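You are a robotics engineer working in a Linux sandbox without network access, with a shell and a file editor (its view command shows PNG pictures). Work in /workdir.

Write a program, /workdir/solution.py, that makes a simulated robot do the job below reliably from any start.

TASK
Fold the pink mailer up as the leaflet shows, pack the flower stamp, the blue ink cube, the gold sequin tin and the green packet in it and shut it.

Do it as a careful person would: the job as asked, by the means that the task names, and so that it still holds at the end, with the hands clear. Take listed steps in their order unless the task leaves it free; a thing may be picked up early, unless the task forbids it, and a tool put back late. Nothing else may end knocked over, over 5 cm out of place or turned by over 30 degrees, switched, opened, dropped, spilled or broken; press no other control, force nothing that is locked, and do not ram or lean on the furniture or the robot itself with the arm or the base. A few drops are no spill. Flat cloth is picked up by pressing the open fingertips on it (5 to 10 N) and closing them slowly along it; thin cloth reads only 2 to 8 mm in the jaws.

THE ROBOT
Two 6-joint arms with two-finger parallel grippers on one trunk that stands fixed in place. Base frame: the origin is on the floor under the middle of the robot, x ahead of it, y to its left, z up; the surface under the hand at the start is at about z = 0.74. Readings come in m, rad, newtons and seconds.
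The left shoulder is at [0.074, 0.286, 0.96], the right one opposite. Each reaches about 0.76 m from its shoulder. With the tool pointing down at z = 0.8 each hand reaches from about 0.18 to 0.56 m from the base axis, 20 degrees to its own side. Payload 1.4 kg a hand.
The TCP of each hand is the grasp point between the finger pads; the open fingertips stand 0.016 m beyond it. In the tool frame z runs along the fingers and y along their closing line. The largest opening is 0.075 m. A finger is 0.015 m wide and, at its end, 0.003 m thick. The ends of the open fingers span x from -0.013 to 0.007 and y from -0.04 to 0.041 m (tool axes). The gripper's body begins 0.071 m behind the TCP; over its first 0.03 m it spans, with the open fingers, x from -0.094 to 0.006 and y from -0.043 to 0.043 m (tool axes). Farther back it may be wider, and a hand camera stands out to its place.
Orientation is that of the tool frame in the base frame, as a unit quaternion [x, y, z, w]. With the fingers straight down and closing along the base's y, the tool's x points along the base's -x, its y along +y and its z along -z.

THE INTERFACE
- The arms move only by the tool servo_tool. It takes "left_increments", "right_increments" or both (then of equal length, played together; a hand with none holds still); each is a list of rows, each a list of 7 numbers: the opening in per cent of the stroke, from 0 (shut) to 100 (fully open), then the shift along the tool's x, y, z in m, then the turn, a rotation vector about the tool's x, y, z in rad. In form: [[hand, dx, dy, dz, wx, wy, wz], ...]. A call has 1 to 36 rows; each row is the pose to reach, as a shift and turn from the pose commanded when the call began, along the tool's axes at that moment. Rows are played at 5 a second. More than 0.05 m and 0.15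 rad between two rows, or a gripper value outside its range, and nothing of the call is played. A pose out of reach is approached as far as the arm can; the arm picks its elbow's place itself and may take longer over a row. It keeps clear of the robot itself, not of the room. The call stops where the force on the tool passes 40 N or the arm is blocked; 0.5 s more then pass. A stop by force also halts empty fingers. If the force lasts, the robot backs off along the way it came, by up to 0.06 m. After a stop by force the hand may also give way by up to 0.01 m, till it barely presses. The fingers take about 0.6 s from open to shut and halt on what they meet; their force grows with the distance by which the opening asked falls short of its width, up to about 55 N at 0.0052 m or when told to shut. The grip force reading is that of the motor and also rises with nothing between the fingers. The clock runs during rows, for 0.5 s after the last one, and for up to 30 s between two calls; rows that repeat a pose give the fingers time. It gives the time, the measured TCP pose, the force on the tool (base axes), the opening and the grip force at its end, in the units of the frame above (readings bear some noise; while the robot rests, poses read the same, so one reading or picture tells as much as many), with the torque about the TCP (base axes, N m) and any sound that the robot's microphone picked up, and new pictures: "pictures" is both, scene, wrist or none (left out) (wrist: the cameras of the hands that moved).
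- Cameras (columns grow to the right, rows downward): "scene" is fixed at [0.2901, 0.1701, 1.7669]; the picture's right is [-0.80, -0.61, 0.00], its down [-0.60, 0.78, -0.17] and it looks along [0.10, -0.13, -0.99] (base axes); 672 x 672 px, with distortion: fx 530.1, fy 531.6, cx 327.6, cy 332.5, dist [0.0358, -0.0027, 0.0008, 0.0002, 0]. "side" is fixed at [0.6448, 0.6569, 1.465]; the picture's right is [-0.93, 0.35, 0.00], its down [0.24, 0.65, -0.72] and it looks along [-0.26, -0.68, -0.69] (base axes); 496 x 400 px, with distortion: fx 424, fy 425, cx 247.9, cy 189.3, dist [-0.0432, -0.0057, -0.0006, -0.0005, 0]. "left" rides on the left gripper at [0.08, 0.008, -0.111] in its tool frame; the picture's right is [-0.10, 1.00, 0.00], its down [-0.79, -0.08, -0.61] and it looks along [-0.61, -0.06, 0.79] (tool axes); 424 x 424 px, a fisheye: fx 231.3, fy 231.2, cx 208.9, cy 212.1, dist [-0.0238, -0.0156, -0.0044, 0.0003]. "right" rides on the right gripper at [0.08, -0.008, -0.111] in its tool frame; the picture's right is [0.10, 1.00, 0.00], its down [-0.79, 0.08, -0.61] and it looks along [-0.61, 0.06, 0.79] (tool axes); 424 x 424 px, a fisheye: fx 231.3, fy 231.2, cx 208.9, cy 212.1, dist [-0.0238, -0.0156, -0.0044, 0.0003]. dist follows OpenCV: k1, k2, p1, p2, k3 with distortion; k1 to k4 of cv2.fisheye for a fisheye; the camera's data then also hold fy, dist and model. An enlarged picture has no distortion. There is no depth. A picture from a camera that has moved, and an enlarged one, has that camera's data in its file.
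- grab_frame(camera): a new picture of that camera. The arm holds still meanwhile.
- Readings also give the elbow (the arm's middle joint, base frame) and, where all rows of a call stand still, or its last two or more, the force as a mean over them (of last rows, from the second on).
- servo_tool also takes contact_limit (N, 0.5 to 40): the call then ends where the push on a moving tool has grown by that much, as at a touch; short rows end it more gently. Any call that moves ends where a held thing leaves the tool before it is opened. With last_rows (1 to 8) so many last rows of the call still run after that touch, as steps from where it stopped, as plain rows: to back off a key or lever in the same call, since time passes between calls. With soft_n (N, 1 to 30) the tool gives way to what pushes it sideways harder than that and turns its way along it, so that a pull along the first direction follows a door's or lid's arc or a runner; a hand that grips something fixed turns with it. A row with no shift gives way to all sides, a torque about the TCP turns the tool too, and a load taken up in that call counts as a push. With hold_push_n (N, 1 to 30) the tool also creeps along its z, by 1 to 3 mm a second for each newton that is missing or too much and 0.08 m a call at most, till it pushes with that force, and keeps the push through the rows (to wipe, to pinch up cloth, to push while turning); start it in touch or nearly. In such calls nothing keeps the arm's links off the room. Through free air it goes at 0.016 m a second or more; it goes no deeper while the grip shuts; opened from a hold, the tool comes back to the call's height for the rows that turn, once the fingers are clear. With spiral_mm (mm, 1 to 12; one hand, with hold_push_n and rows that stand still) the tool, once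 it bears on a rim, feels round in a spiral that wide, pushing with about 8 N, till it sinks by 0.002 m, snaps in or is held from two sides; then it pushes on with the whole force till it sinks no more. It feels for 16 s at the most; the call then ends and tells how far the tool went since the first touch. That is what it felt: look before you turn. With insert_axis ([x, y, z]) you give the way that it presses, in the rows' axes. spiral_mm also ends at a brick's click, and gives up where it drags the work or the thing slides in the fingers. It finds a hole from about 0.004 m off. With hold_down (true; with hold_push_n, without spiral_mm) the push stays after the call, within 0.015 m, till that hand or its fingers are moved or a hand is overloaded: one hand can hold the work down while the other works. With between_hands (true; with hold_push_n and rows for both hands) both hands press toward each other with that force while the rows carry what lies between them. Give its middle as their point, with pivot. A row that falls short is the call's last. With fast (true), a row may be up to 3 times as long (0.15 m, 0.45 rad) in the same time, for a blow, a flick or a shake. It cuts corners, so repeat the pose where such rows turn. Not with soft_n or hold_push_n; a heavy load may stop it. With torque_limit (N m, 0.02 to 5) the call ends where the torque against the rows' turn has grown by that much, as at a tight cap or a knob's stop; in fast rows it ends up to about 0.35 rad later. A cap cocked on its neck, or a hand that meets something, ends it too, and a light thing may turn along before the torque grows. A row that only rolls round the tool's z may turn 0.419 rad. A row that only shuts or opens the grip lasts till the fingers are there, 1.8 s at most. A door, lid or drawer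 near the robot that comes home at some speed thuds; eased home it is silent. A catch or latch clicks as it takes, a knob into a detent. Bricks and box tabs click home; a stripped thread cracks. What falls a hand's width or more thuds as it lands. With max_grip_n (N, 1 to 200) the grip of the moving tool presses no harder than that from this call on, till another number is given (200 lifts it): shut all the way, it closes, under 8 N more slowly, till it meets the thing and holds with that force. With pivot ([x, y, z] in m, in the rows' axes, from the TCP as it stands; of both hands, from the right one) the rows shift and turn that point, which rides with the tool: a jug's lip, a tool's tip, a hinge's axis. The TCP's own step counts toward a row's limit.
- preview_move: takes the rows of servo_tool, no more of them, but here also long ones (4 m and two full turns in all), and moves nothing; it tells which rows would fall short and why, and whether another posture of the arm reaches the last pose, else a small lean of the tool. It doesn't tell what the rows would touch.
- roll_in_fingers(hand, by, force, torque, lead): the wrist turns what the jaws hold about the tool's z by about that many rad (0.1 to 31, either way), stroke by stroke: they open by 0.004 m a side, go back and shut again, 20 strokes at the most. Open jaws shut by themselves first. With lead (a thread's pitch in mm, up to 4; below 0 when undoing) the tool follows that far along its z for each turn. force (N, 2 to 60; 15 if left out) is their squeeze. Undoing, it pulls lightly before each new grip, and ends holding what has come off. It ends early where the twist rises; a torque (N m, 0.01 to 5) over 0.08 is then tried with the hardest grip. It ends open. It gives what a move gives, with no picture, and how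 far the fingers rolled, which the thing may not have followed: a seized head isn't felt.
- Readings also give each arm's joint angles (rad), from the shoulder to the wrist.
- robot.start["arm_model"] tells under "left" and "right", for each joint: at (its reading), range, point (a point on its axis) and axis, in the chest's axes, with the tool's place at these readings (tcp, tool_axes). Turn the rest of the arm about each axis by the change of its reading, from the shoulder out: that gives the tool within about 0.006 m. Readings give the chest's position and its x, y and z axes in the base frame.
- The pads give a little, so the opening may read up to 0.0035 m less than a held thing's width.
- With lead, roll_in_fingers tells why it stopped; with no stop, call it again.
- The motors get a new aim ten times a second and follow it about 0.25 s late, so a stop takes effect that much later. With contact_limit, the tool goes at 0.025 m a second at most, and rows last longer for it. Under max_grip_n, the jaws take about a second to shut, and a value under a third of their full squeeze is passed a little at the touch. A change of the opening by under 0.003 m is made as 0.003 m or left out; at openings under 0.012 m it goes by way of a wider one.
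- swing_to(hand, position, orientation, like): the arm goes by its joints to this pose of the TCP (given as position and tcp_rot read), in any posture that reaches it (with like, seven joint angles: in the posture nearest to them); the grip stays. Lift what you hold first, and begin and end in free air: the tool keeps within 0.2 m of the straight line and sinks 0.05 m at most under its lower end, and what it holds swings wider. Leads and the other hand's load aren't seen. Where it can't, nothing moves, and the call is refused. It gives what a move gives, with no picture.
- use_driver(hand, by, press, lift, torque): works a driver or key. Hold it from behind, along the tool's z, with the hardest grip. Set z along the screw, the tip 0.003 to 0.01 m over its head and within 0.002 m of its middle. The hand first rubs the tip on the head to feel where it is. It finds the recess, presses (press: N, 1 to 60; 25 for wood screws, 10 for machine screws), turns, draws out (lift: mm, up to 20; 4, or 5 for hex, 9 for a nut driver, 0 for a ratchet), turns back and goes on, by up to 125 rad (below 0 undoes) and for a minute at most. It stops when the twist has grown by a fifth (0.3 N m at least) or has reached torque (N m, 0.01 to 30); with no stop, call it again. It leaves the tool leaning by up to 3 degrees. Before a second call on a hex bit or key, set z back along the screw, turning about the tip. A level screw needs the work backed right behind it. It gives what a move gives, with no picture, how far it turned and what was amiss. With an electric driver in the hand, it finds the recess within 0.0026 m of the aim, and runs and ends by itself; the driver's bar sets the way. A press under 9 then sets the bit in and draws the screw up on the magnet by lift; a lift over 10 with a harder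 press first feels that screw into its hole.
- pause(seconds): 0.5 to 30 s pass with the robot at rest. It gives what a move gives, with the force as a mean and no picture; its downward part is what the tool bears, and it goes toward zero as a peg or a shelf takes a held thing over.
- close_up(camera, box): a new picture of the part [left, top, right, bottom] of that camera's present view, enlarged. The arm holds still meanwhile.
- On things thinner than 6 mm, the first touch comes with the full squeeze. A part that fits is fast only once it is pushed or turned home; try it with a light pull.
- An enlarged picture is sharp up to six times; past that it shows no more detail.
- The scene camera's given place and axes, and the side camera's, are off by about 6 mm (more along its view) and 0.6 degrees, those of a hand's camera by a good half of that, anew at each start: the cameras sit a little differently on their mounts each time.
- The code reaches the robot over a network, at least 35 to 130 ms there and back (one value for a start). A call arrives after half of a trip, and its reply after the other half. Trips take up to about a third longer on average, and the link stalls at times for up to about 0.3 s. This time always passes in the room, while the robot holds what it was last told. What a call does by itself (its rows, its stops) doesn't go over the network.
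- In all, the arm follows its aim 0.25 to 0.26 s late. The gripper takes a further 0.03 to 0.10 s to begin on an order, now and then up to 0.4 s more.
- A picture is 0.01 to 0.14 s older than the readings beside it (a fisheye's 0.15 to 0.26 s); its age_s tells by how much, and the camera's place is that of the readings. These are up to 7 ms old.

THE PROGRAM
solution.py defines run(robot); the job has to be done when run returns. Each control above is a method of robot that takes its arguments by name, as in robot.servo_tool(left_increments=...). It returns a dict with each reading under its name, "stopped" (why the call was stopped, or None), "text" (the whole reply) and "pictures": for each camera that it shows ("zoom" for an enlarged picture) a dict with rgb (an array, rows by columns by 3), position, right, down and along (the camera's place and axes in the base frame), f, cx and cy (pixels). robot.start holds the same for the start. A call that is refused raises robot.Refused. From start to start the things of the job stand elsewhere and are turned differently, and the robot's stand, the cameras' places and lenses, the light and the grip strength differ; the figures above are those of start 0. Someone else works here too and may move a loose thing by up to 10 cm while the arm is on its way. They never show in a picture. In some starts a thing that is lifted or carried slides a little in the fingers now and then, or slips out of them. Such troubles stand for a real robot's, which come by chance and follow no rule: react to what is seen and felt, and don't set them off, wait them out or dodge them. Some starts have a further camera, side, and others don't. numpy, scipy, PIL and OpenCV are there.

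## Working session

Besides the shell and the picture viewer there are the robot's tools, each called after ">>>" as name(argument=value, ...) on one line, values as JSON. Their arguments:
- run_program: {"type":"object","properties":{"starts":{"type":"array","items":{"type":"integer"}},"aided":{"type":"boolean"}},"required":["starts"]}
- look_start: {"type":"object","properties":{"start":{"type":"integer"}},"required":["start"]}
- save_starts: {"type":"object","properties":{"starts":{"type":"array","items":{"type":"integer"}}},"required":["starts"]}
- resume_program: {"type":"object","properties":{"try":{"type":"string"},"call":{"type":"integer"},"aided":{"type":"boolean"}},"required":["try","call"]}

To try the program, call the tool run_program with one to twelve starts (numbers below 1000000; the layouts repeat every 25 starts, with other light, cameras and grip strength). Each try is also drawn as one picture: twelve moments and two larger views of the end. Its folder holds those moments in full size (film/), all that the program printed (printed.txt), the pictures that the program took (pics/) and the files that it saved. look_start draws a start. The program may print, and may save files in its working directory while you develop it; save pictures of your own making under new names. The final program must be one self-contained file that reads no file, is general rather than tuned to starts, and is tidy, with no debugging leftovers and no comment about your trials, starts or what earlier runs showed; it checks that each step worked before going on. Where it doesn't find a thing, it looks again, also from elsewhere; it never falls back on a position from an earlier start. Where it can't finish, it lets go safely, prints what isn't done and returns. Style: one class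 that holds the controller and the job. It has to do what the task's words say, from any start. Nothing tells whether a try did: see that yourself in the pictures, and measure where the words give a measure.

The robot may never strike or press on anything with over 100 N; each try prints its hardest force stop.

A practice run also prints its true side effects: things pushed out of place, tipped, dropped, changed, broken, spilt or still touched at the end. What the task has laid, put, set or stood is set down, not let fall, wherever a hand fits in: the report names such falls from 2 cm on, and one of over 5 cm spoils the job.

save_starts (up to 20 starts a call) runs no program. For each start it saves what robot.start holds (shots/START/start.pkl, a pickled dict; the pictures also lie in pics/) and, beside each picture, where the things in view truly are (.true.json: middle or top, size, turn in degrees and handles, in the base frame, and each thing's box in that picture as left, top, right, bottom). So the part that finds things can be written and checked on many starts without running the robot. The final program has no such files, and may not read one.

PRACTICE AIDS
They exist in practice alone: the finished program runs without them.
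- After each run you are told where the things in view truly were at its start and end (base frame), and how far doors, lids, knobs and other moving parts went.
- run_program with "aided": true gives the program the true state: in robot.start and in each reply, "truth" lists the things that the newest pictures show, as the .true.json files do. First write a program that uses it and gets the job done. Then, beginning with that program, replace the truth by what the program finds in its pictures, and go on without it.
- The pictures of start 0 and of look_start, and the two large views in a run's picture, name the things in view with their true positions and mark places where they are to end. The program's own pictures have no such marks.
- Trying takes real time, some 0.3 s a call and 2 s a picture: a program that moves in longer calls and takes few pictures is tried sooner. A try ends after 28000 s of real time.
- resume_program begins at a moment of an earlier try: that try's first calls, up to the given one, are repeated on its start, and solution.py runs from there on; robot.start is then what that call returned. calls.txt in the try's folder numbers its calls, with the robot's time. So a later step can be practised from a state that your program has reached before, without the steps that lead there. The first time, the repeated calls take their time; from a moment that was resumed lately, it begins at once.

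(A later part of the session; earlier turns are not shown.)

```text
truly, at the start (base frame, m): pink mailer middle [0.276, 0.149, 0.741], turned -53.0 degrees; flower stamp middle [0.475, -0.234, 0.757], turned 94.0 degrees; pink mailer inside top [0.279, 0.151, 0.743], turned -53.0 degrees; blue ink cube middle [0.402, -0.231, 0.757], turned 80.0 degrees; gold sequin tin middle [0.328, -0.229, 0.757], turned 88.0 degrees; green packet middle [0.255, -0.226, 0.757], turned 92.0 degrees; pink mailer right front ear middle [0.276, -0.004, 0.741], turned to -0.0 degrees (shut 90.0, open 0.0); pink mailer right outer wall middle [0.354, 0.045, 0.741], turned to 0.0 degrees (shut 90.0, open 0.0); pink mailer front wall middle [0.202, 0.093, 0.741], turned to 0.0 degrees (shut 90.0, open 0.0); pink mailer right wall top middle [0.375, 0.017, 0.741], turned to 0.0 degrees (shut 90.0, open 0.0); pink mailer right inner wall middle [0.395, -0.011, 0.741], turned to 0.0 degrees (shut 90.0, open 0.0); swap goods board middle [0.365, -0.23, 0.744], turned 88.0 degrees; pink mailer right back ear middle [0.423, 0.106, 0.741], turned to 0.0 degrees (shut 90.0, open 0.0); pink mailer back wall middle [0.351, 0.204, 0.741], turned to -0.0 degrees (shut 90.0, open 0.0); pink mailer left front ear middle [0.13, 0.192, 0.741], turned to -0.0 degrees (shut 90.0, open 0.0); pink mailer left outer wall middle [0.198, 0.253, 0.741], turned to 0.0 degrees (shut 90.0, open 0.0)
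truly, at the end (base frame, m): pink mailer middle [0.414, 0.07, 0.741], turned -84.0 degrees; flower stamp middle [0.449, 0.106, 0.751], turned 96.0 degrees; pink mailer inside top [0.418, 0.071, 0.743], turned -84.0 degrees; blue ink cube middle [0.459, 0.04, 0.751], turned 96.0 degrees; gold sequin tin middle [0.386, 0.101, 0.751], turned 74.0 degrees; green packet middle [0.391, 0.031, 0.751], turned 97.0 degrees; pink mailer right wall top middle [0.425, -0.024, 0.805], turned to 88.4 degrees (shut 90.0, open 0.0); pink mailer left wall top middle [0.404, 0.165, 0.805], turned to 90.4 degrees (shut 90.0, open 0.0); pink mailer right outer wall middle [0.425, -0.028, 0.773], turned to 89.6 degrees (shut 90.0, open 0.0); pink mailer left outer wall middle [0.403, 0.168, 0.773], turned to 89.6 degrees (shut 90.0, open 0.0); pink mailer right front ear middle [0.391, -0.028, 0.772], turned to 89.5 degrees (shut 90.0, open 0.0); pink mailer right lid wing middle [0.425, -0.017, 0.779], turned to 89.1 degrees (shut 90.0, open 0.0); pink mailer right inner wall middle [0.424, -0.021, 0.774], turned to 91.0 degrees (shut 90.0, open 0.0); pink mailer left inner wall middle [0.404, 0.161, 0.773], turned to 89.0 degrees (shut 90.0, open 0.0); pink mailer left lid wing middle [0.405, 0.156, 0.779], turned to 91.5 degrees (shut 90.0, open 0.0); pink mailer left front ear middle [0.37, 0.161, 0.772], turned to 89.5 degrees (shut 90.0, open 0.0)
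truly, parts that move: pink mailer right front ear turns from 90 (shut) to 0 (open) degrees: -0 at the start, -59.9 to 154.2 on the way, 89.5 at the end; pink mailer right outer wall turns from 90 (shut) to 0 (open) degrees: 0 at the start, -14 to 90.4 on the way, 89.6 at the end; pink mailer front wall turns from 90 (shut) to 0 (open) degrees: 0 at the start, 0 to 155.3 on the way, 89.6 at the end; pink mailer right wall top turns from 90 (shut) to 0 (open) degrees: 0 at the start, -0.3 to 98.2 on the way, 88.4 at the end; pink mailer right inner wall turns from 90 (shut) to 0 (open) degrees: 0 at the start, 0 to 110.4 on the way, 91 at the end; pink mailer right back ear turns from 90 (shut) to 0 (open) degrees: 0 at the start, -70.6 to 147.2 on the way, 89.6 at the end; pink mailer back wall turns from 90 (shut) to 0 (open) degrees: -0 at the start, -0.1 to 92.2 on the way, 89.3 at the end; pink mailer left front ear turns from 90 (shut) to 0 (open) degrees: -0 at the start, -59.9 to 156.5 on the way, 89.5 at the end
ALL DONE

start 4016: the program ran to its end; ended at 911 s after 580 calls; force stops 0; side effects: none; picture: runs/134_start4016/film.png
truly, at the start (base frame, m): pink mailer middle [0.311, 0.08, 0.741], turned -53.0 degrees; flower stamp middle [0.539, -0.148, 0.757], turned -19.0 degrees; pink mailer inside top [0.314, 0.082, 0.743], turned -53.0 degrees; blue ink cube middle [0.57, -0.082, 0.757], turned -33.0 degrees; gold sequin tin middle [0.602, -0.015, 0.757], turned -25.0 degrees; green packet middle [0.633, 0.051, 0.757], turned -21.0 degrees; pink mailer right front ear middle [0.311, -0.073, 0.741], turned to -0.0 degrees (shut 90.0, open 0.0); pink mailer back wall middle [0.385, 0.135, 0.741], turned to -0.0 degrees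 (shut 90.0, open 0.0); pink mailer left outer wall middle [0.233, 0.184, 0.741], turned to 0.0 degrees (shut 90.0, open 0.0); pink mailer left back ear middle [0.311, 0.232, 0.741], turned to 0.0 degrees (shut 90.0, open 0.0); pink mailer front wall middle [0.236, 0.024, 0.741], turned to 0.0 degrees (shut 90.0, open 0.0); pink mailer right wall top middle [0.409, -0.052, 0.741], turned to 0.0 degrees (shut 90.0, open 0.0); pink mailer right inner wall middle [0.43, -0.08, 0.741], turned to 0.0 degrees (shut 90.0, open 0.0); pink mailer right outer wall middle [0.389, -0.024, 0.741], turned to 0.0 degrees (shut 90.0, open 0.0); pink mailer left wall top middle [0.212, 0.211, 0.741], turned to 0.0 degrees (shut 90.0, open 0.0); pink mailer left front ear middle [0.164, 0.122, 0.741], turned to -0.0 degrees (shut 90.0, open 0.0)
truly, at the end (base frame, m): pink mailer middle [0.414, 0.075, 0.741], turned -82.0 degrees; flower stamp middle [0.441, 0.112, 0.751], turned 9.0 degrees; pink mailer inside top [0.418, 0.075, 0.743], turned -82.0 degrees; blue ink cube middle [0.457, 0.046, 0.751], turned -82.0 degrees; gold sequin tin middle [0.381, 0.102, 0.751], turned -61.0 degrees; green packet middle [0.4, 0.041, 0.751], turned 8.0 degrees; pink mailer right wall top middle [0.427, -0.02, 0.805], turned to 87.2 degrees (shut 90.0, open 0.0); pink mailer left wall top middle [0.401, 0.169, 0.805], turned to 90.4 degrees (shut 90.0, open 0.0); pink mailer right outer wall middle [0.428, -0.023, 0.773], turned to 89.6 degrees (shut 90.0, open 0.0); pink mailer left outer wall middle [0.401, 0.172, 0.773], turned to 89.6 degrees (shut 90.0, open 0.0); pink mailer right front ear middle [0.393, -0.024, 0.772], turned to 89.5 degrees (shut 90.0, open 0.0); pink mailer right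 lid wing middle [0.427, -0.012, 0.779], turned to 89.7 degrees (shut 90.0, open 0.0); pink mailer right inner wall middle [0.427, -0.016, 0.774], turned to 92.1 degrees (shut 90.0, open 0.0); pink mailer left lid wing middle [0.403, 0.161, 0.779], turned to 90.7 degrees (shut 90.0, open 0.0); pink mailer left inner wall middle [0.402, 0.165, 0.773], turned to 89.0 degrees (shut 90.0, open 0.0); pink mailer left front ear middle [0.368, 0.164, 0.772], turned to 89.5 degrees (shut 90.0, open 0.0)
truly, parts that move: pink mailer right front ear turns from 90 (shut) to 0 (open) degrees: -0 at the start, -61.8 to 152.8 on the way, 89.5 at the end; pink mailer back wall turns from 90 (shut) to 0 (open) degrees: -0 at the start, -0.1 to 92.2 on the way, 89.3 at the end; pink mailer left outer wall turns from 90 (shut) to 0 (open) degrees: 0 at the start, 0 to 90.4 on the way, 89.6 at the end; pink mailer left back ear turns from 90 (shut) to 0 (open) degrees: 0 at the start, -72.1 to 154.3 on the way, 89.5 at the end; pink mailer front wall turns from 90 (shut) to 0 (open) degrees: 0 at the start, 0 to 155.9 on the way, 89.5 at the end; pink mailer right wall top turns from 90 (shut) to 0 (open) degrees: 0 at the start, -0.3 to 99.5 on the way, 87.2 at the end; pink mailer right inner wall turns from 90 (shut) to 0 (open) degrees: 0 at the start, 0 to 109.7 on the way, 92.1 at the end; pink mailer right outer wall turns from 90 (shut) to 0 (open) degrees: 0 at the start, -15.8 to 90.4 on the way, 89.6 at the end
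Trouble with packing the blue ink cube: the right hand does not hold the good.
ALL DONE

start 4018: the program ran to its end; ended at 798 s after 502 calls; force stops 0; side effects: none; picture: runs/134_start4018/film.png
truly, at the start (base frame, m): pink mailer middle [0.406, 0.087, 0.741], turned -104.0 degrees; flower stamp middle [0.485, -0.135, 0.757], turned -140.0 degrees; pink mailer inside top [0.41, 0.086, 0.743], turned -104.0 degrees; blue ink cube middle [0.526, -0.195, 0.757], turned -154.0 degrees; gold sequin tin middle [0.568, -0.256, 0.757], turned -146.0 degrees; green packet middle [0.609, -0.316, 0.757], turned -142.0 degrees; pink mailer right inner wall middle [0.359, -0.107, 0.741], turned to 0.0 degrees (shut 90.0, open 0.0); pink mailer right wall top middle [0.367, -0.074, 0.741], turned to 0.0 degrees (shut 90.0, open 0.0); pink mailer right front ear middle [0.288, -0.011, 0.741], turned to -0.0 degrees (shut 90.0, open 0.0); pink mailer front wall middle [0.316, 0.108, 0.741], turned to 0.0 degrees (shut 90.0, open 0.0); pink mailer right outer wall middle [0.376, -0.04, 0.741], turned to 0.0 degrees (shut 90.0, open 0.0); pink mailer right back ear middle [0.466, -0.054, 0.741], turned to 0.0 degrees (shut 90.0, open 0.0); swap goods board middle [0.547, -0.226, 0.744], turned -146.0 degrees; pink mailer left front ear middle [0.346, 0.227, 0.741], turned to -0.0 degrees (shut 90.0, open 0.0); pink mailer back wall middle [0.497, 0.065, 0.741], turned to -0.0 degrees (shut 90.0, open 0.0); pink mailer right lid wing middle [0.56, -0.064, 0.741], turned to 0.0 degrees (shut 90.0, open 0.0)
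truly, at the end (base frame, m): pink mailer middle [0.419, 0.06, 0.741], turned -82.0 degrees; flower stamp middle [0.446, 0.098, 0.751], turned -172.0 degrees; pink mailer inside top [0.423, 0.061, 0.743], turned -82.0 degrees; blue ink cube middle [0.464, 0.032, 0.751], turned -172.0 degrees; gold sequin tin middle [0.389, 0.089, 0.751], turned -127.0 degrees; green packet middle [0.402, 0.022, 0.751], turned -172.0 degrees; pink mailer left wall top middle [0.406, 0.155, 0.805], turned to 90.3 degrees (shut 90.0, open 0.0); pink mailer right wall top middle [0.432, -0.034, 0.805], turned to 85.4 degrees (shut 90.0, open 0.0); pink mailer left outer wall middle [0.406, 0.158, 0.773], turned to 89.6 degrees (shut 90.0, open 0.0); pink mailer right outer wall middle [0.432, -0.037, 0.773], turned to 89.6 degrees (shut 90.0, open 0.0); pink mailer left lid wing middle [0.408, 0.147, 0.779], turned to 89.6 degrees (shut 90.0, open 0.0); pink mailer left inner wall middle [0.407, 0.151, 0.773], turned to 89.0 degrees (shut 90.0, open 0.0); pink mailer right lid wing middle [0.431, -0.026, 0.779], turned to 89.1 degrees (shut 90.0, open 0.0); pink mailer right inner wall middle [0.431, -0.03, 0.774], turned to 93.9 degrees (shut 90.0, open 0.0); pink mailer left front ear middle [0.372, 0.15, 0.772], turned to 89.5 degrees (shut 90.0, open 0.0); pink mailer left back ear middle [0.439, 0.159, 0.771], turned to 89.6 degrees (shut 90.0, open 0.0)
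truly, parts that move: pink mailer right inner wall turns from 90 (shut) to 0 (open) degrees: 0 at the start, 0 to 113.3 on the way, 93.9 at the end; pink mailer right wall top turns from 90 (shut) to 0 (open) degrees: 0 at the start, -0.3 to 97.9 on the way, 85.4 at the end; pink mailer right front ear turns from 90 (shut) to 0 (open) degrees: -0 at the start, -59.9 to 154.3 on the way, 89.5 at the end; pink mailer front wall turns from 90 (shut) to 0 (open) degrees: 0 at the start, -0.2 to 155.3 on the way, 89.5 at the end; pink mailer right outer wall turns from 90 (shut) to 0 (open) degrees: 0 at the start, -12.8 to 90.4 on the way, 89.6 at the end; pink mailer right back ear turns from 90 (shut) to 0 (open) degrees: 0 at the start, -67.8 to 142.8 on the way, 89.6 at the end; pink mailer left front ear turns from 90 (shut) to 0 (open) degrees: -0 at the start, -59.9 to 157.2 on the way, 89.5 at the end; pink mailer back wall turns from 90 (shut) to 0 (open) degrees: -0 at the start, -0.1 to 92.2 on the way, 91.2 at the end
ALL DONE

start 4021: the program ran to its end; ended at 937 s after 620 calls; force stops 1, the hardest at 43 N; side effects: none; picture: runs/134_start4021/film.png
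truly, at the start (base frame, m): pink mailer middle [0.281, 0.224, 0.741], turned -58.0 degrees; flower stamp middle [0.259, -0.343, 0.757], turned -11.0 degrees; pink mailer inside top [0.284, 0.226, 0.743], turned -58.0 degrees; blue ink cube middle [0.28, -0.273, 0.757], turned -25.0 degrees; gold sequin tin middle [0.302, -0.202, 0.757], turned -17.0 degrees; green packet middle [0.323, -0.132, 0.757], turned -13.0 degrees; swap goods board middle [0.291, -0.238, 0.744], turned -17.0 degrees; pink mailer right front ear middle [0.269, 0.071, 0.741], turned to -0.0 degrees (shut 90.0, open 0.0); pink mailer right outer wall middle [0.351, 0.114, 0.741], turned to 0.0 degrees (shut 90.0, open 0.0); pink mailer right wall top middle [0.37, 0.085, 0.741], turned to 0.0 degrees (shut 90.0, open 0.0); pink mailer right inner wall middle [0.388, 0.056, 0.741], turned to 0.0 degrees (shut 90.0, open 0.0); pink mailer front wall middle [0.203, 0.174, 0.741], turned to 0.0 degrees (shut 90.0, open 0.0); pink mailer right back ear middle [0.424, 0.17, 0.741], turned to 0.0 degrees (shut 90.0, open 0.0); pink mailer back wall middle [0.36, 0.274, 0.741], turned to -0.0 degrees (shut 90.0, open 0.0); pink mailer left front ear middle [0.138, 0.278, 0.741], turned to -0.0 degrees (shut 90.0, open 0.0); pink mailer left outer wall middle [0.211, 0.334, 0.741], turned to 0.0 degrees (shut 90.0, open 0.0)
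truly, at the end (base frame, m): pink mailer middle [0.412, 0.068, 0.741], turned -82.0 degrees; flower stamp middle [0.442, 0.106, 0.751], turned 8.0 degrees; pink mailer inside top [0.416, 0.068, 0.743], turned -82.0 degrees; green packet middle [0.397, 0.03, 0.751], turned 8.0 degrees; pink mailer right wall top middle [0.426, -0.026, 0.805], turned to 89.0 degrees (shut 90.0, open 0.0); pink mailer left wall top middle [0.399, 0.162, 0.804], turned to 94.3 degrees (shut 90.0, open 0.0); pink mailer right outer wall middle [0.426, -0.03, 0.773], turned to 89.6 degrees (shut 90.0, open 0.0); pink mailer left outer wall middle [0.398, 0.165, 0.773], turned to 89.6 degrees (shut 90.0, open 0.0); pink mailer right front ear middle [0.392, -0.031, 0.772], turned to 89.5 degrees (shut 90.0, open 0.0); pink mailer right lid wing middle [0.426, -0.019, 0.779], turned to 89.1 degrees (shut 90.0, open 0.0); pink mailer right inner wall middle [0.425, -0.023, 0.774], turned to 90.4 degrees (shut 90.0, open 0.0); pink mailer left lid wing middle [0.401, 0.154, 0.779], turned to 90.2 degrees (shut 90.0, open 0.0); pink mailer left inner wall middle [0.399, 0.158, 0.773], turned to 85.1 degrees (shut 90.0, open 0.0); pink mailer left back ear middle [0.432, 0.167, 0.771], turned to 89.6 degrees (shut 90.0, open 0.0); pink mailer right back ear middle [0.459, -0.022, 0.771], turned to 89.6 degrees (shut 90.0, open 0.0); swap goods board middle [0.291, -0.238, 0.744], turned -17.0 degrees
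truly, parts that move: pink mailer right front ear turns from 90 (shut) to 0 (open) degrees: -0 at the start, -65.7 to 153.6 on the way, 89.5 at the end; pink mailer right outer wall turns from 90 (shut) to 0 (open) degrees: 0 at the start, -12.1 to 90.4 on the way, 89.6 at the end; pink mailer right wall top turns from 90 (shut) to 0 (open) degrees: 0 at the start, -0.5 to 98.3 on the way, 89 at the end; pink mailer right inner wall turns from 90 (shut) to 0 (open) degrees: 0 at the start, 0 to 109.1 on the way, 90.4 at the end; pink mailer front wall turns from 90 (shut) to 0 (open) degrees: 0 at the start, 0 to 157.1 on the way, 89.7 at the end; pink mailer right back ear turns from 90 (shut) to 0 (open) degrees: 0 at the start, -69.1 to 147.6 on the way, 89.6 at the end; pink mailer back wall turns from 90 (shut) to 0 (open) degrees: -0 at the start, -0.1 to 92.2 on the way, 89.3 at the end; pink mailer left front ear turns from 90 (shut) to 0 (open) degrees: -0 at the start, -65.7 to 155.5 on the way, 89.5 at the end
Trouble with the back wall: stopped in row 2 (left hand): the force on the tool passed its limit at 43 N (the readings are from after the stop); the commanded pose is now the measured one.
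Trouble with the back wall: the back wall does not stand.
Trouble with packing the green packet: the right hand does not hold the good.
ALL DONE
```

```bash
cd /workdir && diff -rq src src_133; sed -n '/^== 3 /,/^== 4 /p' runs/134_start4021/log.txt | grep -v "^  File\|^    [a-z~^]\|^Traceback" | cut -c1-190 | head -120
```

```text
== 3 the back wall @49 t=65.5 real=108
#50 t=68.1 bear_on r tip=[150.7 -50.   11.6] err=[0.7 0.  0.6] rot=0.5 F=[1.  0.7 1.3] gap=74.8 G=0 q=[46 67 57  8 89  2]
#51 t=69.7 lean r tip=[145.1 -51.4  -3.2] err=[-4.9 -1.4 -6.2] rot=0.5 F=[-0.7 -1.  14. ] gap=74.8 G=0 q=[46 68 59  6 89  2]
#52 t=70.6 lean r tip=[141.5 -53.5  -8.5] err=[ -8.5  -3.5 -11.5] rot=1.2 F=[ 0.5  0.  18.6] gap=74.8 G=0 q=[46 68 60  6 89  2]
#53 t=71.4 lean r tip=[140.3 -53.6  -9.9] err=[ -9.7  -3.6 -12.9] rot=1.2 F=[ 1.3  0.8 21.6] gap=74.8 G=0 q=[46 67 60  6 89  2]
#54 t=73.1 raise_wing l tip=[191.2 165.2  47.3] err=[-0.8 -0.3  0.8] rot=0.2 F=[-1.1  1.  -0.3] gap=40.4 G=0 q=[-13  44  83  41  81   5]
  look2 #58 share=0.89 box=[356.5 166.8  17.4]  
     all  5.7s
#59 t=76.0 raise_wing l tip=[192.4 146.2  10.7] err=[0.4 0.7 1.2] rot=0.4 F=[0.6 0.  0.8] gap=40.4 G=0 q=[-11  48  85  35  81   7]
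#60 t=77.3 raise_wing l tip=[192.5 144.6   0.3] err=[0.5 0.1 1.3] rot=0.3 F=[-0.8  0.6  0.8] gap=40.4 G=0 q=[-10  50  85  33  81   7]
#61 t=78.9 raise_wing l tip=[190.6 135.5  -0.9] err=[-1.4 -5.   0.1] rot=0.4 F=[-0.9  8.5  9.1] gap=41.2 G=4 q=[-9 50 85 33 81  8]
#61 t=78.9 raise_wing r tip=[139.2 -50.1  -9.2] err=[-10.6   0.5 -12.2] rot=1.4 F=[-0.2 -4.  22.9] gap=74.8 G=0 q=[47 68 60  6 89  2]
#62 t=84.5 raise_wing l tip=[191.3 116.2  43.1] err=[-0.7  0.9 -6.6] rot=1.4 F=[-0.4  3.9  1. ] gap=40.8 G=2 q=[-6 46 81 41 83 10]
#63 t=86.4 raise_wing l tip=[197.2 172.3  47.7] err=[ 0.2 -1.1  0.2] rot=0.4 F=[1.6 0.1 0.4] gap=40.4 G=0 q=[-14  45  81  43  81   4]
#63 t=86.4 raise_wing r tip=[140.7 -55.1 -11.1] err=[ -9.1  -4.6 -14.1] rot=1.8 F=[-0.5  0.1 24.7] gap=74.8 G=0 q=[46 68 59  7 89  2]
  look3 #67 share=0.89 box=[356.3 167.1  17.4]  LW=24
     all LW=24 5.2s
#68 t=90.9 take_flat_wing l tip=[195.3 152.7   5.4] err=[-0.7  0.7  0.4] rot=0.1 F=[-0.1 -0.4  1.2] gap=40.4 G=0 q=[-27  58  82  34  38  -1]
#69 t=92.2 take_flat_wing l tip=[195.4 120.6   3.7] err=[-0.6  0.6 -1.4] rot=0.4 F=[ 2.3  0.4 -1.3] gap=40.4 G=0 q=[-23  56  85  27  38   5]
#70 t=93.5 take_flat_wing l tip=[203.7 120.3  28.7] err=[-0.3 -0.1 -0.4] rot=0.4 F=[-0.9 -0.3  0.2] gap=9.2 G=0 q=[-23  56  85  27  39   5]
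#71 t=95.4 pinch l tip=[203.9 120.6  28.8] err=[-0.1  0.3 -0.4] rot=0.2 F=[-1.2  0.6  0. ] gap=2.4 G=18 q=[-23  56  85  27  38   5]
#72 t=97.6 rise r tip=[147.9 -49.9  57.9] err=[-1.7  0.6 -2.1] rot=0.4 F=[ 0.8  0.9 -0.8] gap=74.8 G=0 q=[46 62 55 16 89  2]
#73 t=100.6 bear_on r tip=[-95.3 -15.6  12.8] err=[-0.3 -0.6  1.8] rot=0.1 F=[0.9 0.3 0.3] gap=36.8 G=0 q=[ 62  45  90  23  71 -41]
#74 t=102.1 lean r tip=[-97.6 -18.6   1.5] err=[-2.6 -3.6 -1.5] rot=0.5 F=[ 0.6  0.  12.9] gap=36.8 G=0 q=[ 62  46  91  22  71 -42]
#75 t=103.1 lean r tip=[-100.5  -22.2   -1.7] err=[-5.5 -7.2 -4.7] rot=1.4 F=[-1.  -0.3 20.1] gap=36.8 G=0 q=[ 62  46  91  22  71 -42]
#76 t=108.0 crease_front l tip=[  4.8 127.5 258.1] err=[ 2.9  0.2 -0.8] rot=0.6 F=[ 1.6  0.4 -0.7] gap=2.8 G=16 q=[-28 -11 123  59  26 -65]
#77 t=110.3 crease_front l tip=[138.1 121.1 173.8] err=[-1.9  0.7 -0.8] rot=0.8 F=[-1.2 -0.4 -1.4] gap=2.6 G=16 q=[-25  13 132 -13  34   4]
#78 t=112.3 rise r tip=[-94.7 -15.1  52.9] err=[ 0.3 -0.  -2.1] rot=0.3 F=[ 0.3  0.6 -0.8] gap=36.8 G=0 q=[ 62  41  87  30  71 -42]
#79 t=114.8 crease_front l tip=[200.3 120.   42.1] err=[-0.7 -0.4  0.6] rot=0.4 F=[-2.5 -0.8 -0. ] gap=2.6 G=16 q=[-23  51  93  19  38   5]
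#79 t=114.8 crease_front r tip=[ -5.1 -76.1  91. ] err=[-0.1 -1.1  1. ] rot=0.3 F=[-2.3 -0.7  0.2] gap=39.6 G=0 q=[ 43  40  84  31  52 -56]
  look4 #83 share=0.78 box=[358.2 162.6  18.8]  front=30
     all front=30 LW=38 6.3s
#84 t=118.5 bear_on r tip=[ -5.9 -42.7  11.8] err=[-0.9 -0.7  0.8] rot=0.1 F=[1.7 0.1 0.4] gap=8.2 G=0 q=[ 46  51  84  19  52 -54]
#85 t=120.1 lean r tip=[ -8.6 -45.3  -0.3] err=[-3.6 -3.3 -3.3] rot=0.6 F=[ 1.2 -0.1  9.9] gap=8.2 G=0 q=[ 46  53  84  18  52 -54]
#86 t=121.0 lean r tip=[-13.7 -47.1  -4.7] err=[-8.7 -5.1 -7.7] rot=1.2 F=[ 1.  -0.8 21.4] gap=8.2 G=0 q=[ 46  53  85  17  52 -54]
#87 t=125.7 raise_back l tip=[ 67.  131.1 144.6] err=[7.  0.7 0.6] rot=1.8 F=[6.  2.7 2.3] gap=3.2 G=16 q=[-15  10 118  46  51 -82]
#88 t=128.5 raise_back l tip=[142.7 130.2 115.9] err=[-2.2  2.9 -2.3] rot=1.4 F=[-2.   0.  -0.3] gap=2.8 G=14 q=[-24  42  89  56  29 -53]
#89 t=129.8 raise_back r tip=[ -8.  -42.    2.4] err=[-3.   0.  -0.6] rot=0.4 F=[-1.6 -1.8  2. ] gap=8.2 G=0 q=[ 46  52  84  18  52 -54]
#90 t=132.4 slide l tip=[203.4  66.9 117.2] err=[-0.9  1.2 -1. ] rot=0.9 F=[-2.5  0.2 -0.1] gap=2.8 G=13 q=[-16  62  53  73  29 -53]
#90 t=132.4 slide r tip=[ 25.6 -78.5   1.2] err=[-4.8  0.3 -1.8] rot=0.9 F=[-0.4  0.7  2.2] gap=8.2 G=0 q=[ 41  53  83  16  53 -50]
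#91 t=133.9 rise r tip=[ -6.2 -42.5  59.4] err=[-1.1 -0.4 -0.6] rot=0.6 F=[-1.  -0.9 -0.5] gap=8.2 G=0 q=[ 41  47  80  25  53 -50]
#92 t=136.0 fold_back r tip=[  -1.  -204.    68.9] err=[-1.   1.  -1.1] rot=0.3 F=[1.3 0.3 0.2] gap=75.0 G=0 q=[ 26  39  88  41  60 -71]
  look5 #96 share=0.91 box=[407.1 141.   10.1]  back=47
     all front=31 back=47 LW=25 6.1s
#97 t=139.3 bear_on r tip=[  -1.  -211.6   12.5] err=[-1.   0.4  1.5] rot=0.3 F=[0.4 0.4 0.9] gap=75.0 G=0 q=[ 25  44  93  31  60 -72]
#98 t=140.9 lean r tip=[  -4.3 -212.9   -0.5] err=[-4.3 -0.9 -3.5] rot=0.5 F=[ 2.2 -1.1 14.5] gap=75.0 G=0 q=[ 25  45  94  30  60 -72]
#99 t=141.8 lean r tip=[  -7.5 -214.2   -3.4] err=[-7.5 -2.2 -6.4] rot=1.0 F=[ 1.2 -1.1 20.8] gap=75.0 G=0 q=[ 25  46  94  30  60 -72]
#100 t=142.6 lean r tip=[  -9.  -215.5   -4.7] err=[-9.  -3.5 -7.7] rot=1.5 F=[ 0.6 -0.4 24.6] gap=74.8 G=0 q=[ 25  46  94  30  60 -72]
#101 t=147.0 fold_back l tip=[-33.4 128.9 109.1] err=[-2.1 -1.5 -0.6] rot=0.5 F=[ 1.2 -0.5  1.7] gap=2.8 G=13 q=[ -6  -8 165 -20  53 -85]
#102 t=148.1 tighten l tip=[-32.7 128.9 109.7] err=[-1.4 -1.5 -0. ] rot=0.4 F=[-1.3  2.4  3.6] gap=2.2 G=54 q=[ -6  -8 165 -20  54 -85]
#103 t=149.9 fold_back l tip=[-14.  130.7 115. ] err=[-1.1  0.4  0.6] rot=1.0 F=[-5.2  5.1 19.5] gap=2.2 G=54 q=[ -8   3 138  21  51 -86]
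#104 t=150.8 fold_back l tip=[ -7.4 130.9 114.3] err=[-0.7  0.5  0.5] rot=0.8 F=[-3.8  5.7 21.7] gap=2.2 G=54 q=[ -8   8 130  29  51 -87]
#105 t=151.8 fold_back l tip=[ -9.4 131.  111.4] err=[-0.4  0.6  1.4] rot=0.8 F=[-3.9  5.7 20.9] gap=2.2 G=54 q=[ -8   8 131  28  51 -87]
#106 t=152.7 fold_back l tip=[-11.6 131.1 108. ] err=[-0.6  0.7  1.9] rot=0.7 F=[-5.6  7.2 25.4] gap=2.2 G=54 q=[ -8   8 132  28  51 -87]
   STOP 107 stopped in row 2 (left hand): the force on the tool passed its limit at 43 N (the readings are from after the stop); the
#107 t=153.8 fold_back l tip=[ -7.9 130.  112.1] err=[0. 0. 0.] rot=0.0 F=[-4.9  6.  17.5] gap=2.0 G=54 q=[ -8   8 132  26  50 -87]
ravel
         ~~~~~~~~~~~~~^^^^^^^^^^^^^
              {} if grip is None else {"max_grip_n": grip})
              ^^^^^^^^^^^^^^^^^^^^^^^^^^^^^^^^^^^^^^^^^^^^^
RuntimeError: stopped in row 2 (left hand): the force on the tool passed its limit at 43 N (the readings are from after the stop); the commanded pose is now the measured one

#108 t=155.3 release l tip=[-11.3 129.6 106.7] err=[-3.5 -0.5 -5.4] rot=0.9 F=[-1.   0.7  1.2] gap=32.2 G=0 q=[ -8   8 133  26  50 -87]
#109 t=156.5 withdraw l tip=[-22.2 161.6 141.6] err=[-5.2  0.  -8.1] rot=2.2 F=[ 0.2 -0.3 -0.2] gap=32.0 G=0 q=[-14   3 128  41  49 -94]
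#110 t=157.5 rise l tip=[-22.2 161.6 141.6] err=[-5.2  0.  -8.1] rot=2.2 F=[ 0.1 -0.4 -1. ] gap=32.0 G=0 q=[-14   3 128  41  49 -94]
#111 t=158.6 rest l tip=[  1.3 200.3 123.5] err=[-6.6  0.2 -6.5] rot=1.9 F=[-2.4 -0.1 -0.2] gap=75.0 G=0 q=[ -17   20  105   64   59 -104]
#113 t=160.7 release r tip=[  -3.2 -210.4    0.7] err=[-0.   0.4 -0. ] rot=0.2 F=[ 1.  -0.5  7. ] gap=74.8 G=0 q=[ 25  45  94  29  59 -71]
#114 t=161.9 withdraw r tip=[  -9.3 -238.3   37.1] err=[-6.2 -1.6 -6.4] rot=1.6 F=[-0.6 -0.5 -1.3] gap=75.0 G=0 q=[ 22  40  93  38  59 -75]
#115 t=163.2 rise r tip=[  -7.9 -236.6  108.4] err=[-4.8  0.1 -6.6] rot=1.4 F=[-0.3 -0.7 -1.4] gap=75.0 G=0 q=[ 22  34  86  51  59 -75]
#116 t=164.2 rest r tip=[ -33.2 -197.8  122.7] err=[-5.3  0.5 -7.3] rot=1.7 F=[-0.3  0.2  0.1] gap=75.0 G=0 q=[ 28  28  93  45  62 -63]
  look6 #121 share=0.78 box=[408.8 140.2   9.7]  front=31 back=76 lid=-19 LW=31
     all front=31 back=76 lid=-19 LW=31 5.3s
#122 t=170.6 take_raised_wing l tip=[100.8 123.8 139.1] err=[-0.3 -0.3 -2.4] rot=0.2 F=[1.5 0.4 0. ] gap=50.2 G=0 q=[-10  47  66  70  48 -48]
#123 t=175.0 pinch l tip=[100.7 122.9 139.7] err=[-0.3 -1.3 -1.9] rot=0.3 F=[-1.5  0.3  0.4] gap=2.4 G=20 q=[ -9  47  66  70  48 -48]
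#124 t=176.3 fold_back r tip=[  -1.3 -204.9   70.8] err=[-1.3  0.1  0.8] rot=0.3 F=[-1.1 -0.7 -0.3] gap=75.0 G=0 q=[ 26  38  88  41  60 -70]
  look7 #128 share=0.83 box=[407.5 139.2  11.5]  back=75
     all front=31 back=75 lid=-18 LW=32 7.4s
#129 t=179.7 bear_on r tip=[  -0.7 -211.9   11.3] err=[-0.7  0.1  0.3] rot=0.2 F=[-0.9 -0.3  0.7] gap=75.0 G=0 q=[ 25  46  90  33  60 -73]
#130 t=181.3 lean r tip=[  -3.9 -214.    -0.1] err=[-3.9 -2.  -3.1] rot=0.6 F=[ 3.1  0.9 12.7] gap=75.0 G=0 q=[ 25  47  91  32  60 -74]
#131 t=182.2 lean r tip=[  -7.4 -214.2   -2.9] err=[-7.3 -2.2 -6. ] rot=1.2 F=[ 1.4  0.3 19.9] gap=74.8 G=0 q=[ 25  47  91  32  60 -74]
#132 t=183.1 lean r tip=[  -9.7 -214.2   -5. ] err=[-9.6 -2.2 -8. ] rot=1.3 F=[ 4.6  0.8 25.2] gap=74.8 G=0 q=[ 25  47  92  32  59 -74]
#133 t=187.0 fold_back l tip=[-38.1 126.5 105.3] err=[-6.9 -3.9 -4.4] rot=2.5 F=[ 0.4 -0.1  1.6] gap=2.4 G=20 q=[ -5  -9 166 -20  54 -83]
#134 t=188.2 tighten l tip=[-38.7 126.  105. ] err=[-7.4 -4.4 -4.7] rot=2.5 F=[0.4 0.5 0.4] gap=2.0 G=54 q=[ -5  -9 166 -20  54 -83]
#135 t=189.9 fold_back l tip=[-17.6 126.9 113.4] err=[-4.7 -3.4 -1.1] rot=1.5 F=[-3.7  1.5 15.1] gap=2.0 G=54 q=[ -7   2 140  19  51 -83]
#136 t=190.9 fold_back l tip=[-11.6 127.1 112.6] err=[-4.9 -3.3 -1.2] rot=1.5 F=[-3.   1.8 17.9] gap=2.0 G=54 q=[ -7   7 132  27  50 -84]
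#137 t=191.9 fold_back l tip=[-12.8 126.8 110.3] err=[-3.7 -3.5  0.3] rot=1.5 F=[-3.3  4.2 21.1] gap=2.0 G=54 q=[ -7   7 133  27  50 -84]
#138 t=192.8 fold_back l tip=[-15.  127.  106.3] err=[-3.9 -3.3  0.2] rot=1.5 F=[-3.6  4.3 21.9] gap=2.0 G=54 q=[ -7   7 134  25  50 -84]
#139 t=193.8 fold_back l tip=[-17.3 126.9 103.8] err=[-4.5 -3.5  1.8] rot=1.6 F=[-4.6  6.3 27.3] gap=2.0 G=54 q=[ -7   7 134  25  50 -84]
#141 t=205.5 fold_back l tip=[ 78.4 132.7 141.7] err=[-3.   2.3 -0.9] rot=1.6 F=[-3.  -0.6  1.5] gap=2.0 G=54 q=[-11  38  80  71  45 -91]
#142 t=207.0 release l tip=[ 80.5 130.3 142.3] err=[-0.9 -0.1 -0.3] rot=0.6 F=[ 1.  -0.6  0.1] gap=32.0 G=0 q=[-11  38  80  70  45 -91]
#143 t=208.2 withdraw l tip=[ 86.9 164.4 179.1] err=[ 0.6 -0.7  0.9] rot=0.3 F=[-1.5 -0.9 -1.2] gap=32.0 G=0 q=[-16  40  70  84  45 -97]
#144 t=210.9 rise r tip=[  -1.9 -211.2  113.6] err=[-1.9  0.8 -1.4] rot=0.6 F=[-0.3 -1.2 -0.7] gap=75.0 G=0 q=[ 25  37  81  52  59 -74]
#145 t=212.1 rest l tip=[ 13.5 198.9 129.7] err=[ 0.7 -0.9 -0.3] rot=0.2 F=[ 1.3  0.2 -0.8] gap=74.8 G=0 q=[ -16   19  104   64   59 -105]
#145 t=212.1 rest r tip=[ -33.6 -197.5  129.1] err=[-0.9  0.1 -0.8] rot=0.3 F=[ 1.5 -0.2 -0.6] gap=75.0 G=0 q=[ 28  27  93  45  61 -64]
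  look8 #149 share=0.89 box=[406.8 139.2  11.8]  back=85 lid=-6
     all front=31 back=85 lid=-6 LBE=-34 RBE=-32 4.7s
RuntimeError: the back wall does not stand

#150 t=215.7 release l tip=[ 15.4 198.1 129.7] err=[ 0.2 -1.  -0.2] rot=0.2 F=[ 0.4 -0.2  0.4] gap=74.8 G=0 q=[ -16   19  104   64   59 -105]
#151 t=216.8 withdraw l tip=[ 18.5 224.3 172. ] err=[ 0.2  0.4 -1.2] rot=0.2 F=[-2.1  0.1 -1. ] gap=74.8 G=0 q=[ -21   19   95   76   59 -109]
#152 t=217.9 rise l tip=[ 19.6 224.5 172.9] err=[ 1.4  0.5 -0.3] rot=0.2 F=[-1.   0.   0.1] gap=74.8 G=0 q=[ -21   19   95   76   59 -109]
#153 t=218.8 rest l tip=[ 15.1 201.2 130.8] err=[1.3 1.4 0.8] rot=0.5 F=[ 0.8 -0.7  1.6] gap=74.8 G=0 q=[ -17   19  105   64   59 -105]
#154 t=220.2 release r tip=[ -33.7 -198.3  128.7] err=[-1.6 -0.2 -1.2] rot=0.4 F=[-0.5 -0.6 -0.5] gap=75.0 G=0 q=[ 28  27  93  45  61 -64]
#155 t=221.4 withdraw r tip=[ -36.3 -221.3  172.1] err=[-1.3  1.6 -1.1] rot=0.4 F=[ 0.4  0.5 -0.5] gap=75.0 G=0 q=[ 25  24  88  55  61 -67]
#156 t=222.3 rise r tip=[ -36.  -222.1  172.1] err=[-1.   0.9 -1.1] rot=0.4 F=[ 0.5  0.1 -0.2] gap=75.0 G=0 q=[ 24  24  88  55  61 -67]
#157 t=223.3 rest r tip=[ -34.4 -196.2  130.4] err=[-0.7  1.2  0.4] rot=0.3 F=[0.6 0.1 0.5] gap=75.0 G=0 q=[ 28  27  93  44  61 -63]
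  look9 #161 share=0.89 box=[407.3 138.9  11.7]  front=31 back=85 lid=-6 LW=1
     all front=31 back=85 lid=-6 LBE=-34 RBE=-31 4.7s
#162 t=228.0 take_raised_wing l tip=[ 82.7 131.6 142.6] err=[0.7 1.2 0.2] rot=0.4 F=[-1.2  0.2 -1.1] gap=49.8 G=0 q=[-11  40  77  73  46 -88]
#163 t=232.3 pinch l tip=[ 81.8 130.7 142.8] err=[-0.2  0.3  0.4] rot=0.1 F=[-0.3  0.3  1. ] gap=2.6 G=18 q=[-10  40  77  73  46 -88]
#164 t=233.7 fold_back r tip=[   0.5 -204.4   70.4] err=[0.5 0.6 0.4] rot=0.3 F=[ 0.4 -0.1  0.3] gap=75.0 G=0 q=[ 26  40  86  43  60 -73]
  look10 #168 share=0.87 box=[407.9 138.8  11.9]  back=85
     all front=31 back=85 lid=-8 LBE=-34 RBE=-33 5.2s
#169 t=237.0 bear_on r tip=[   0.2 -212.4   13.3] err=[ 0.2 -0.4  2.3] rot=0.4 F=[0.3 0.  1. ] gap=75.0 G=0 q=[ 25  45  90  34  60 -74]
#170 t=238.5 lean r tip=[  -5.3 -214.4   -1. ] err=[-5.3 -2.4 -4. ] rot=1.0 F=[-1.2 -0.8 11.9] gap=75.0 G=0 q=[ 25  47  91  33  60 -74]
#171 t=239.5 lean r tip=[  -8.6 -215.6   -3.6] err=[-8.6 -3.6 -6.6] rot=1.3 F=[ 3.3  0.1 21.4] gap=74.8 G=0 q=[ 25  47  92  32  60 -74]
#172 t=240.2 lean r tip=[  -9.6 -214.1   -4.2] err=[-9.6 -2.1 -7.2] rot=1.2 F=[ 3.4 -0.6 26.1] gap=74.8 G=0 q=[ 25  47  92  32  60 -74]
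#173 t=243.2 fold_back l tip=[-35.  130.1 105.7] err=[-3.8 -0.3 -4. ] rot=1.5 F=[ 1.7 -1.2  1.1] gap=2.6 G=16 q=[ -4 -10 166 -19  56 -82]
#174 t=244.4 tighten l tip=[-36.3 129.6 104.9] err=[-5.  -0.8 -4.9] rot=1.3 F=[0.9 0.9 1.3] gap=2.0 G=54 q=[ -4 -10 167 -20  56 -82]
#175 t=246.1 fold_back l tip=[-18.4 132.5 109.1] err=[-5.5  2.1 -5.3] rot=0.7 F=[-1.6 -0.3  7.8] gap=2.2 G=54 q=[ -7   1 140  19  53 -83]
```

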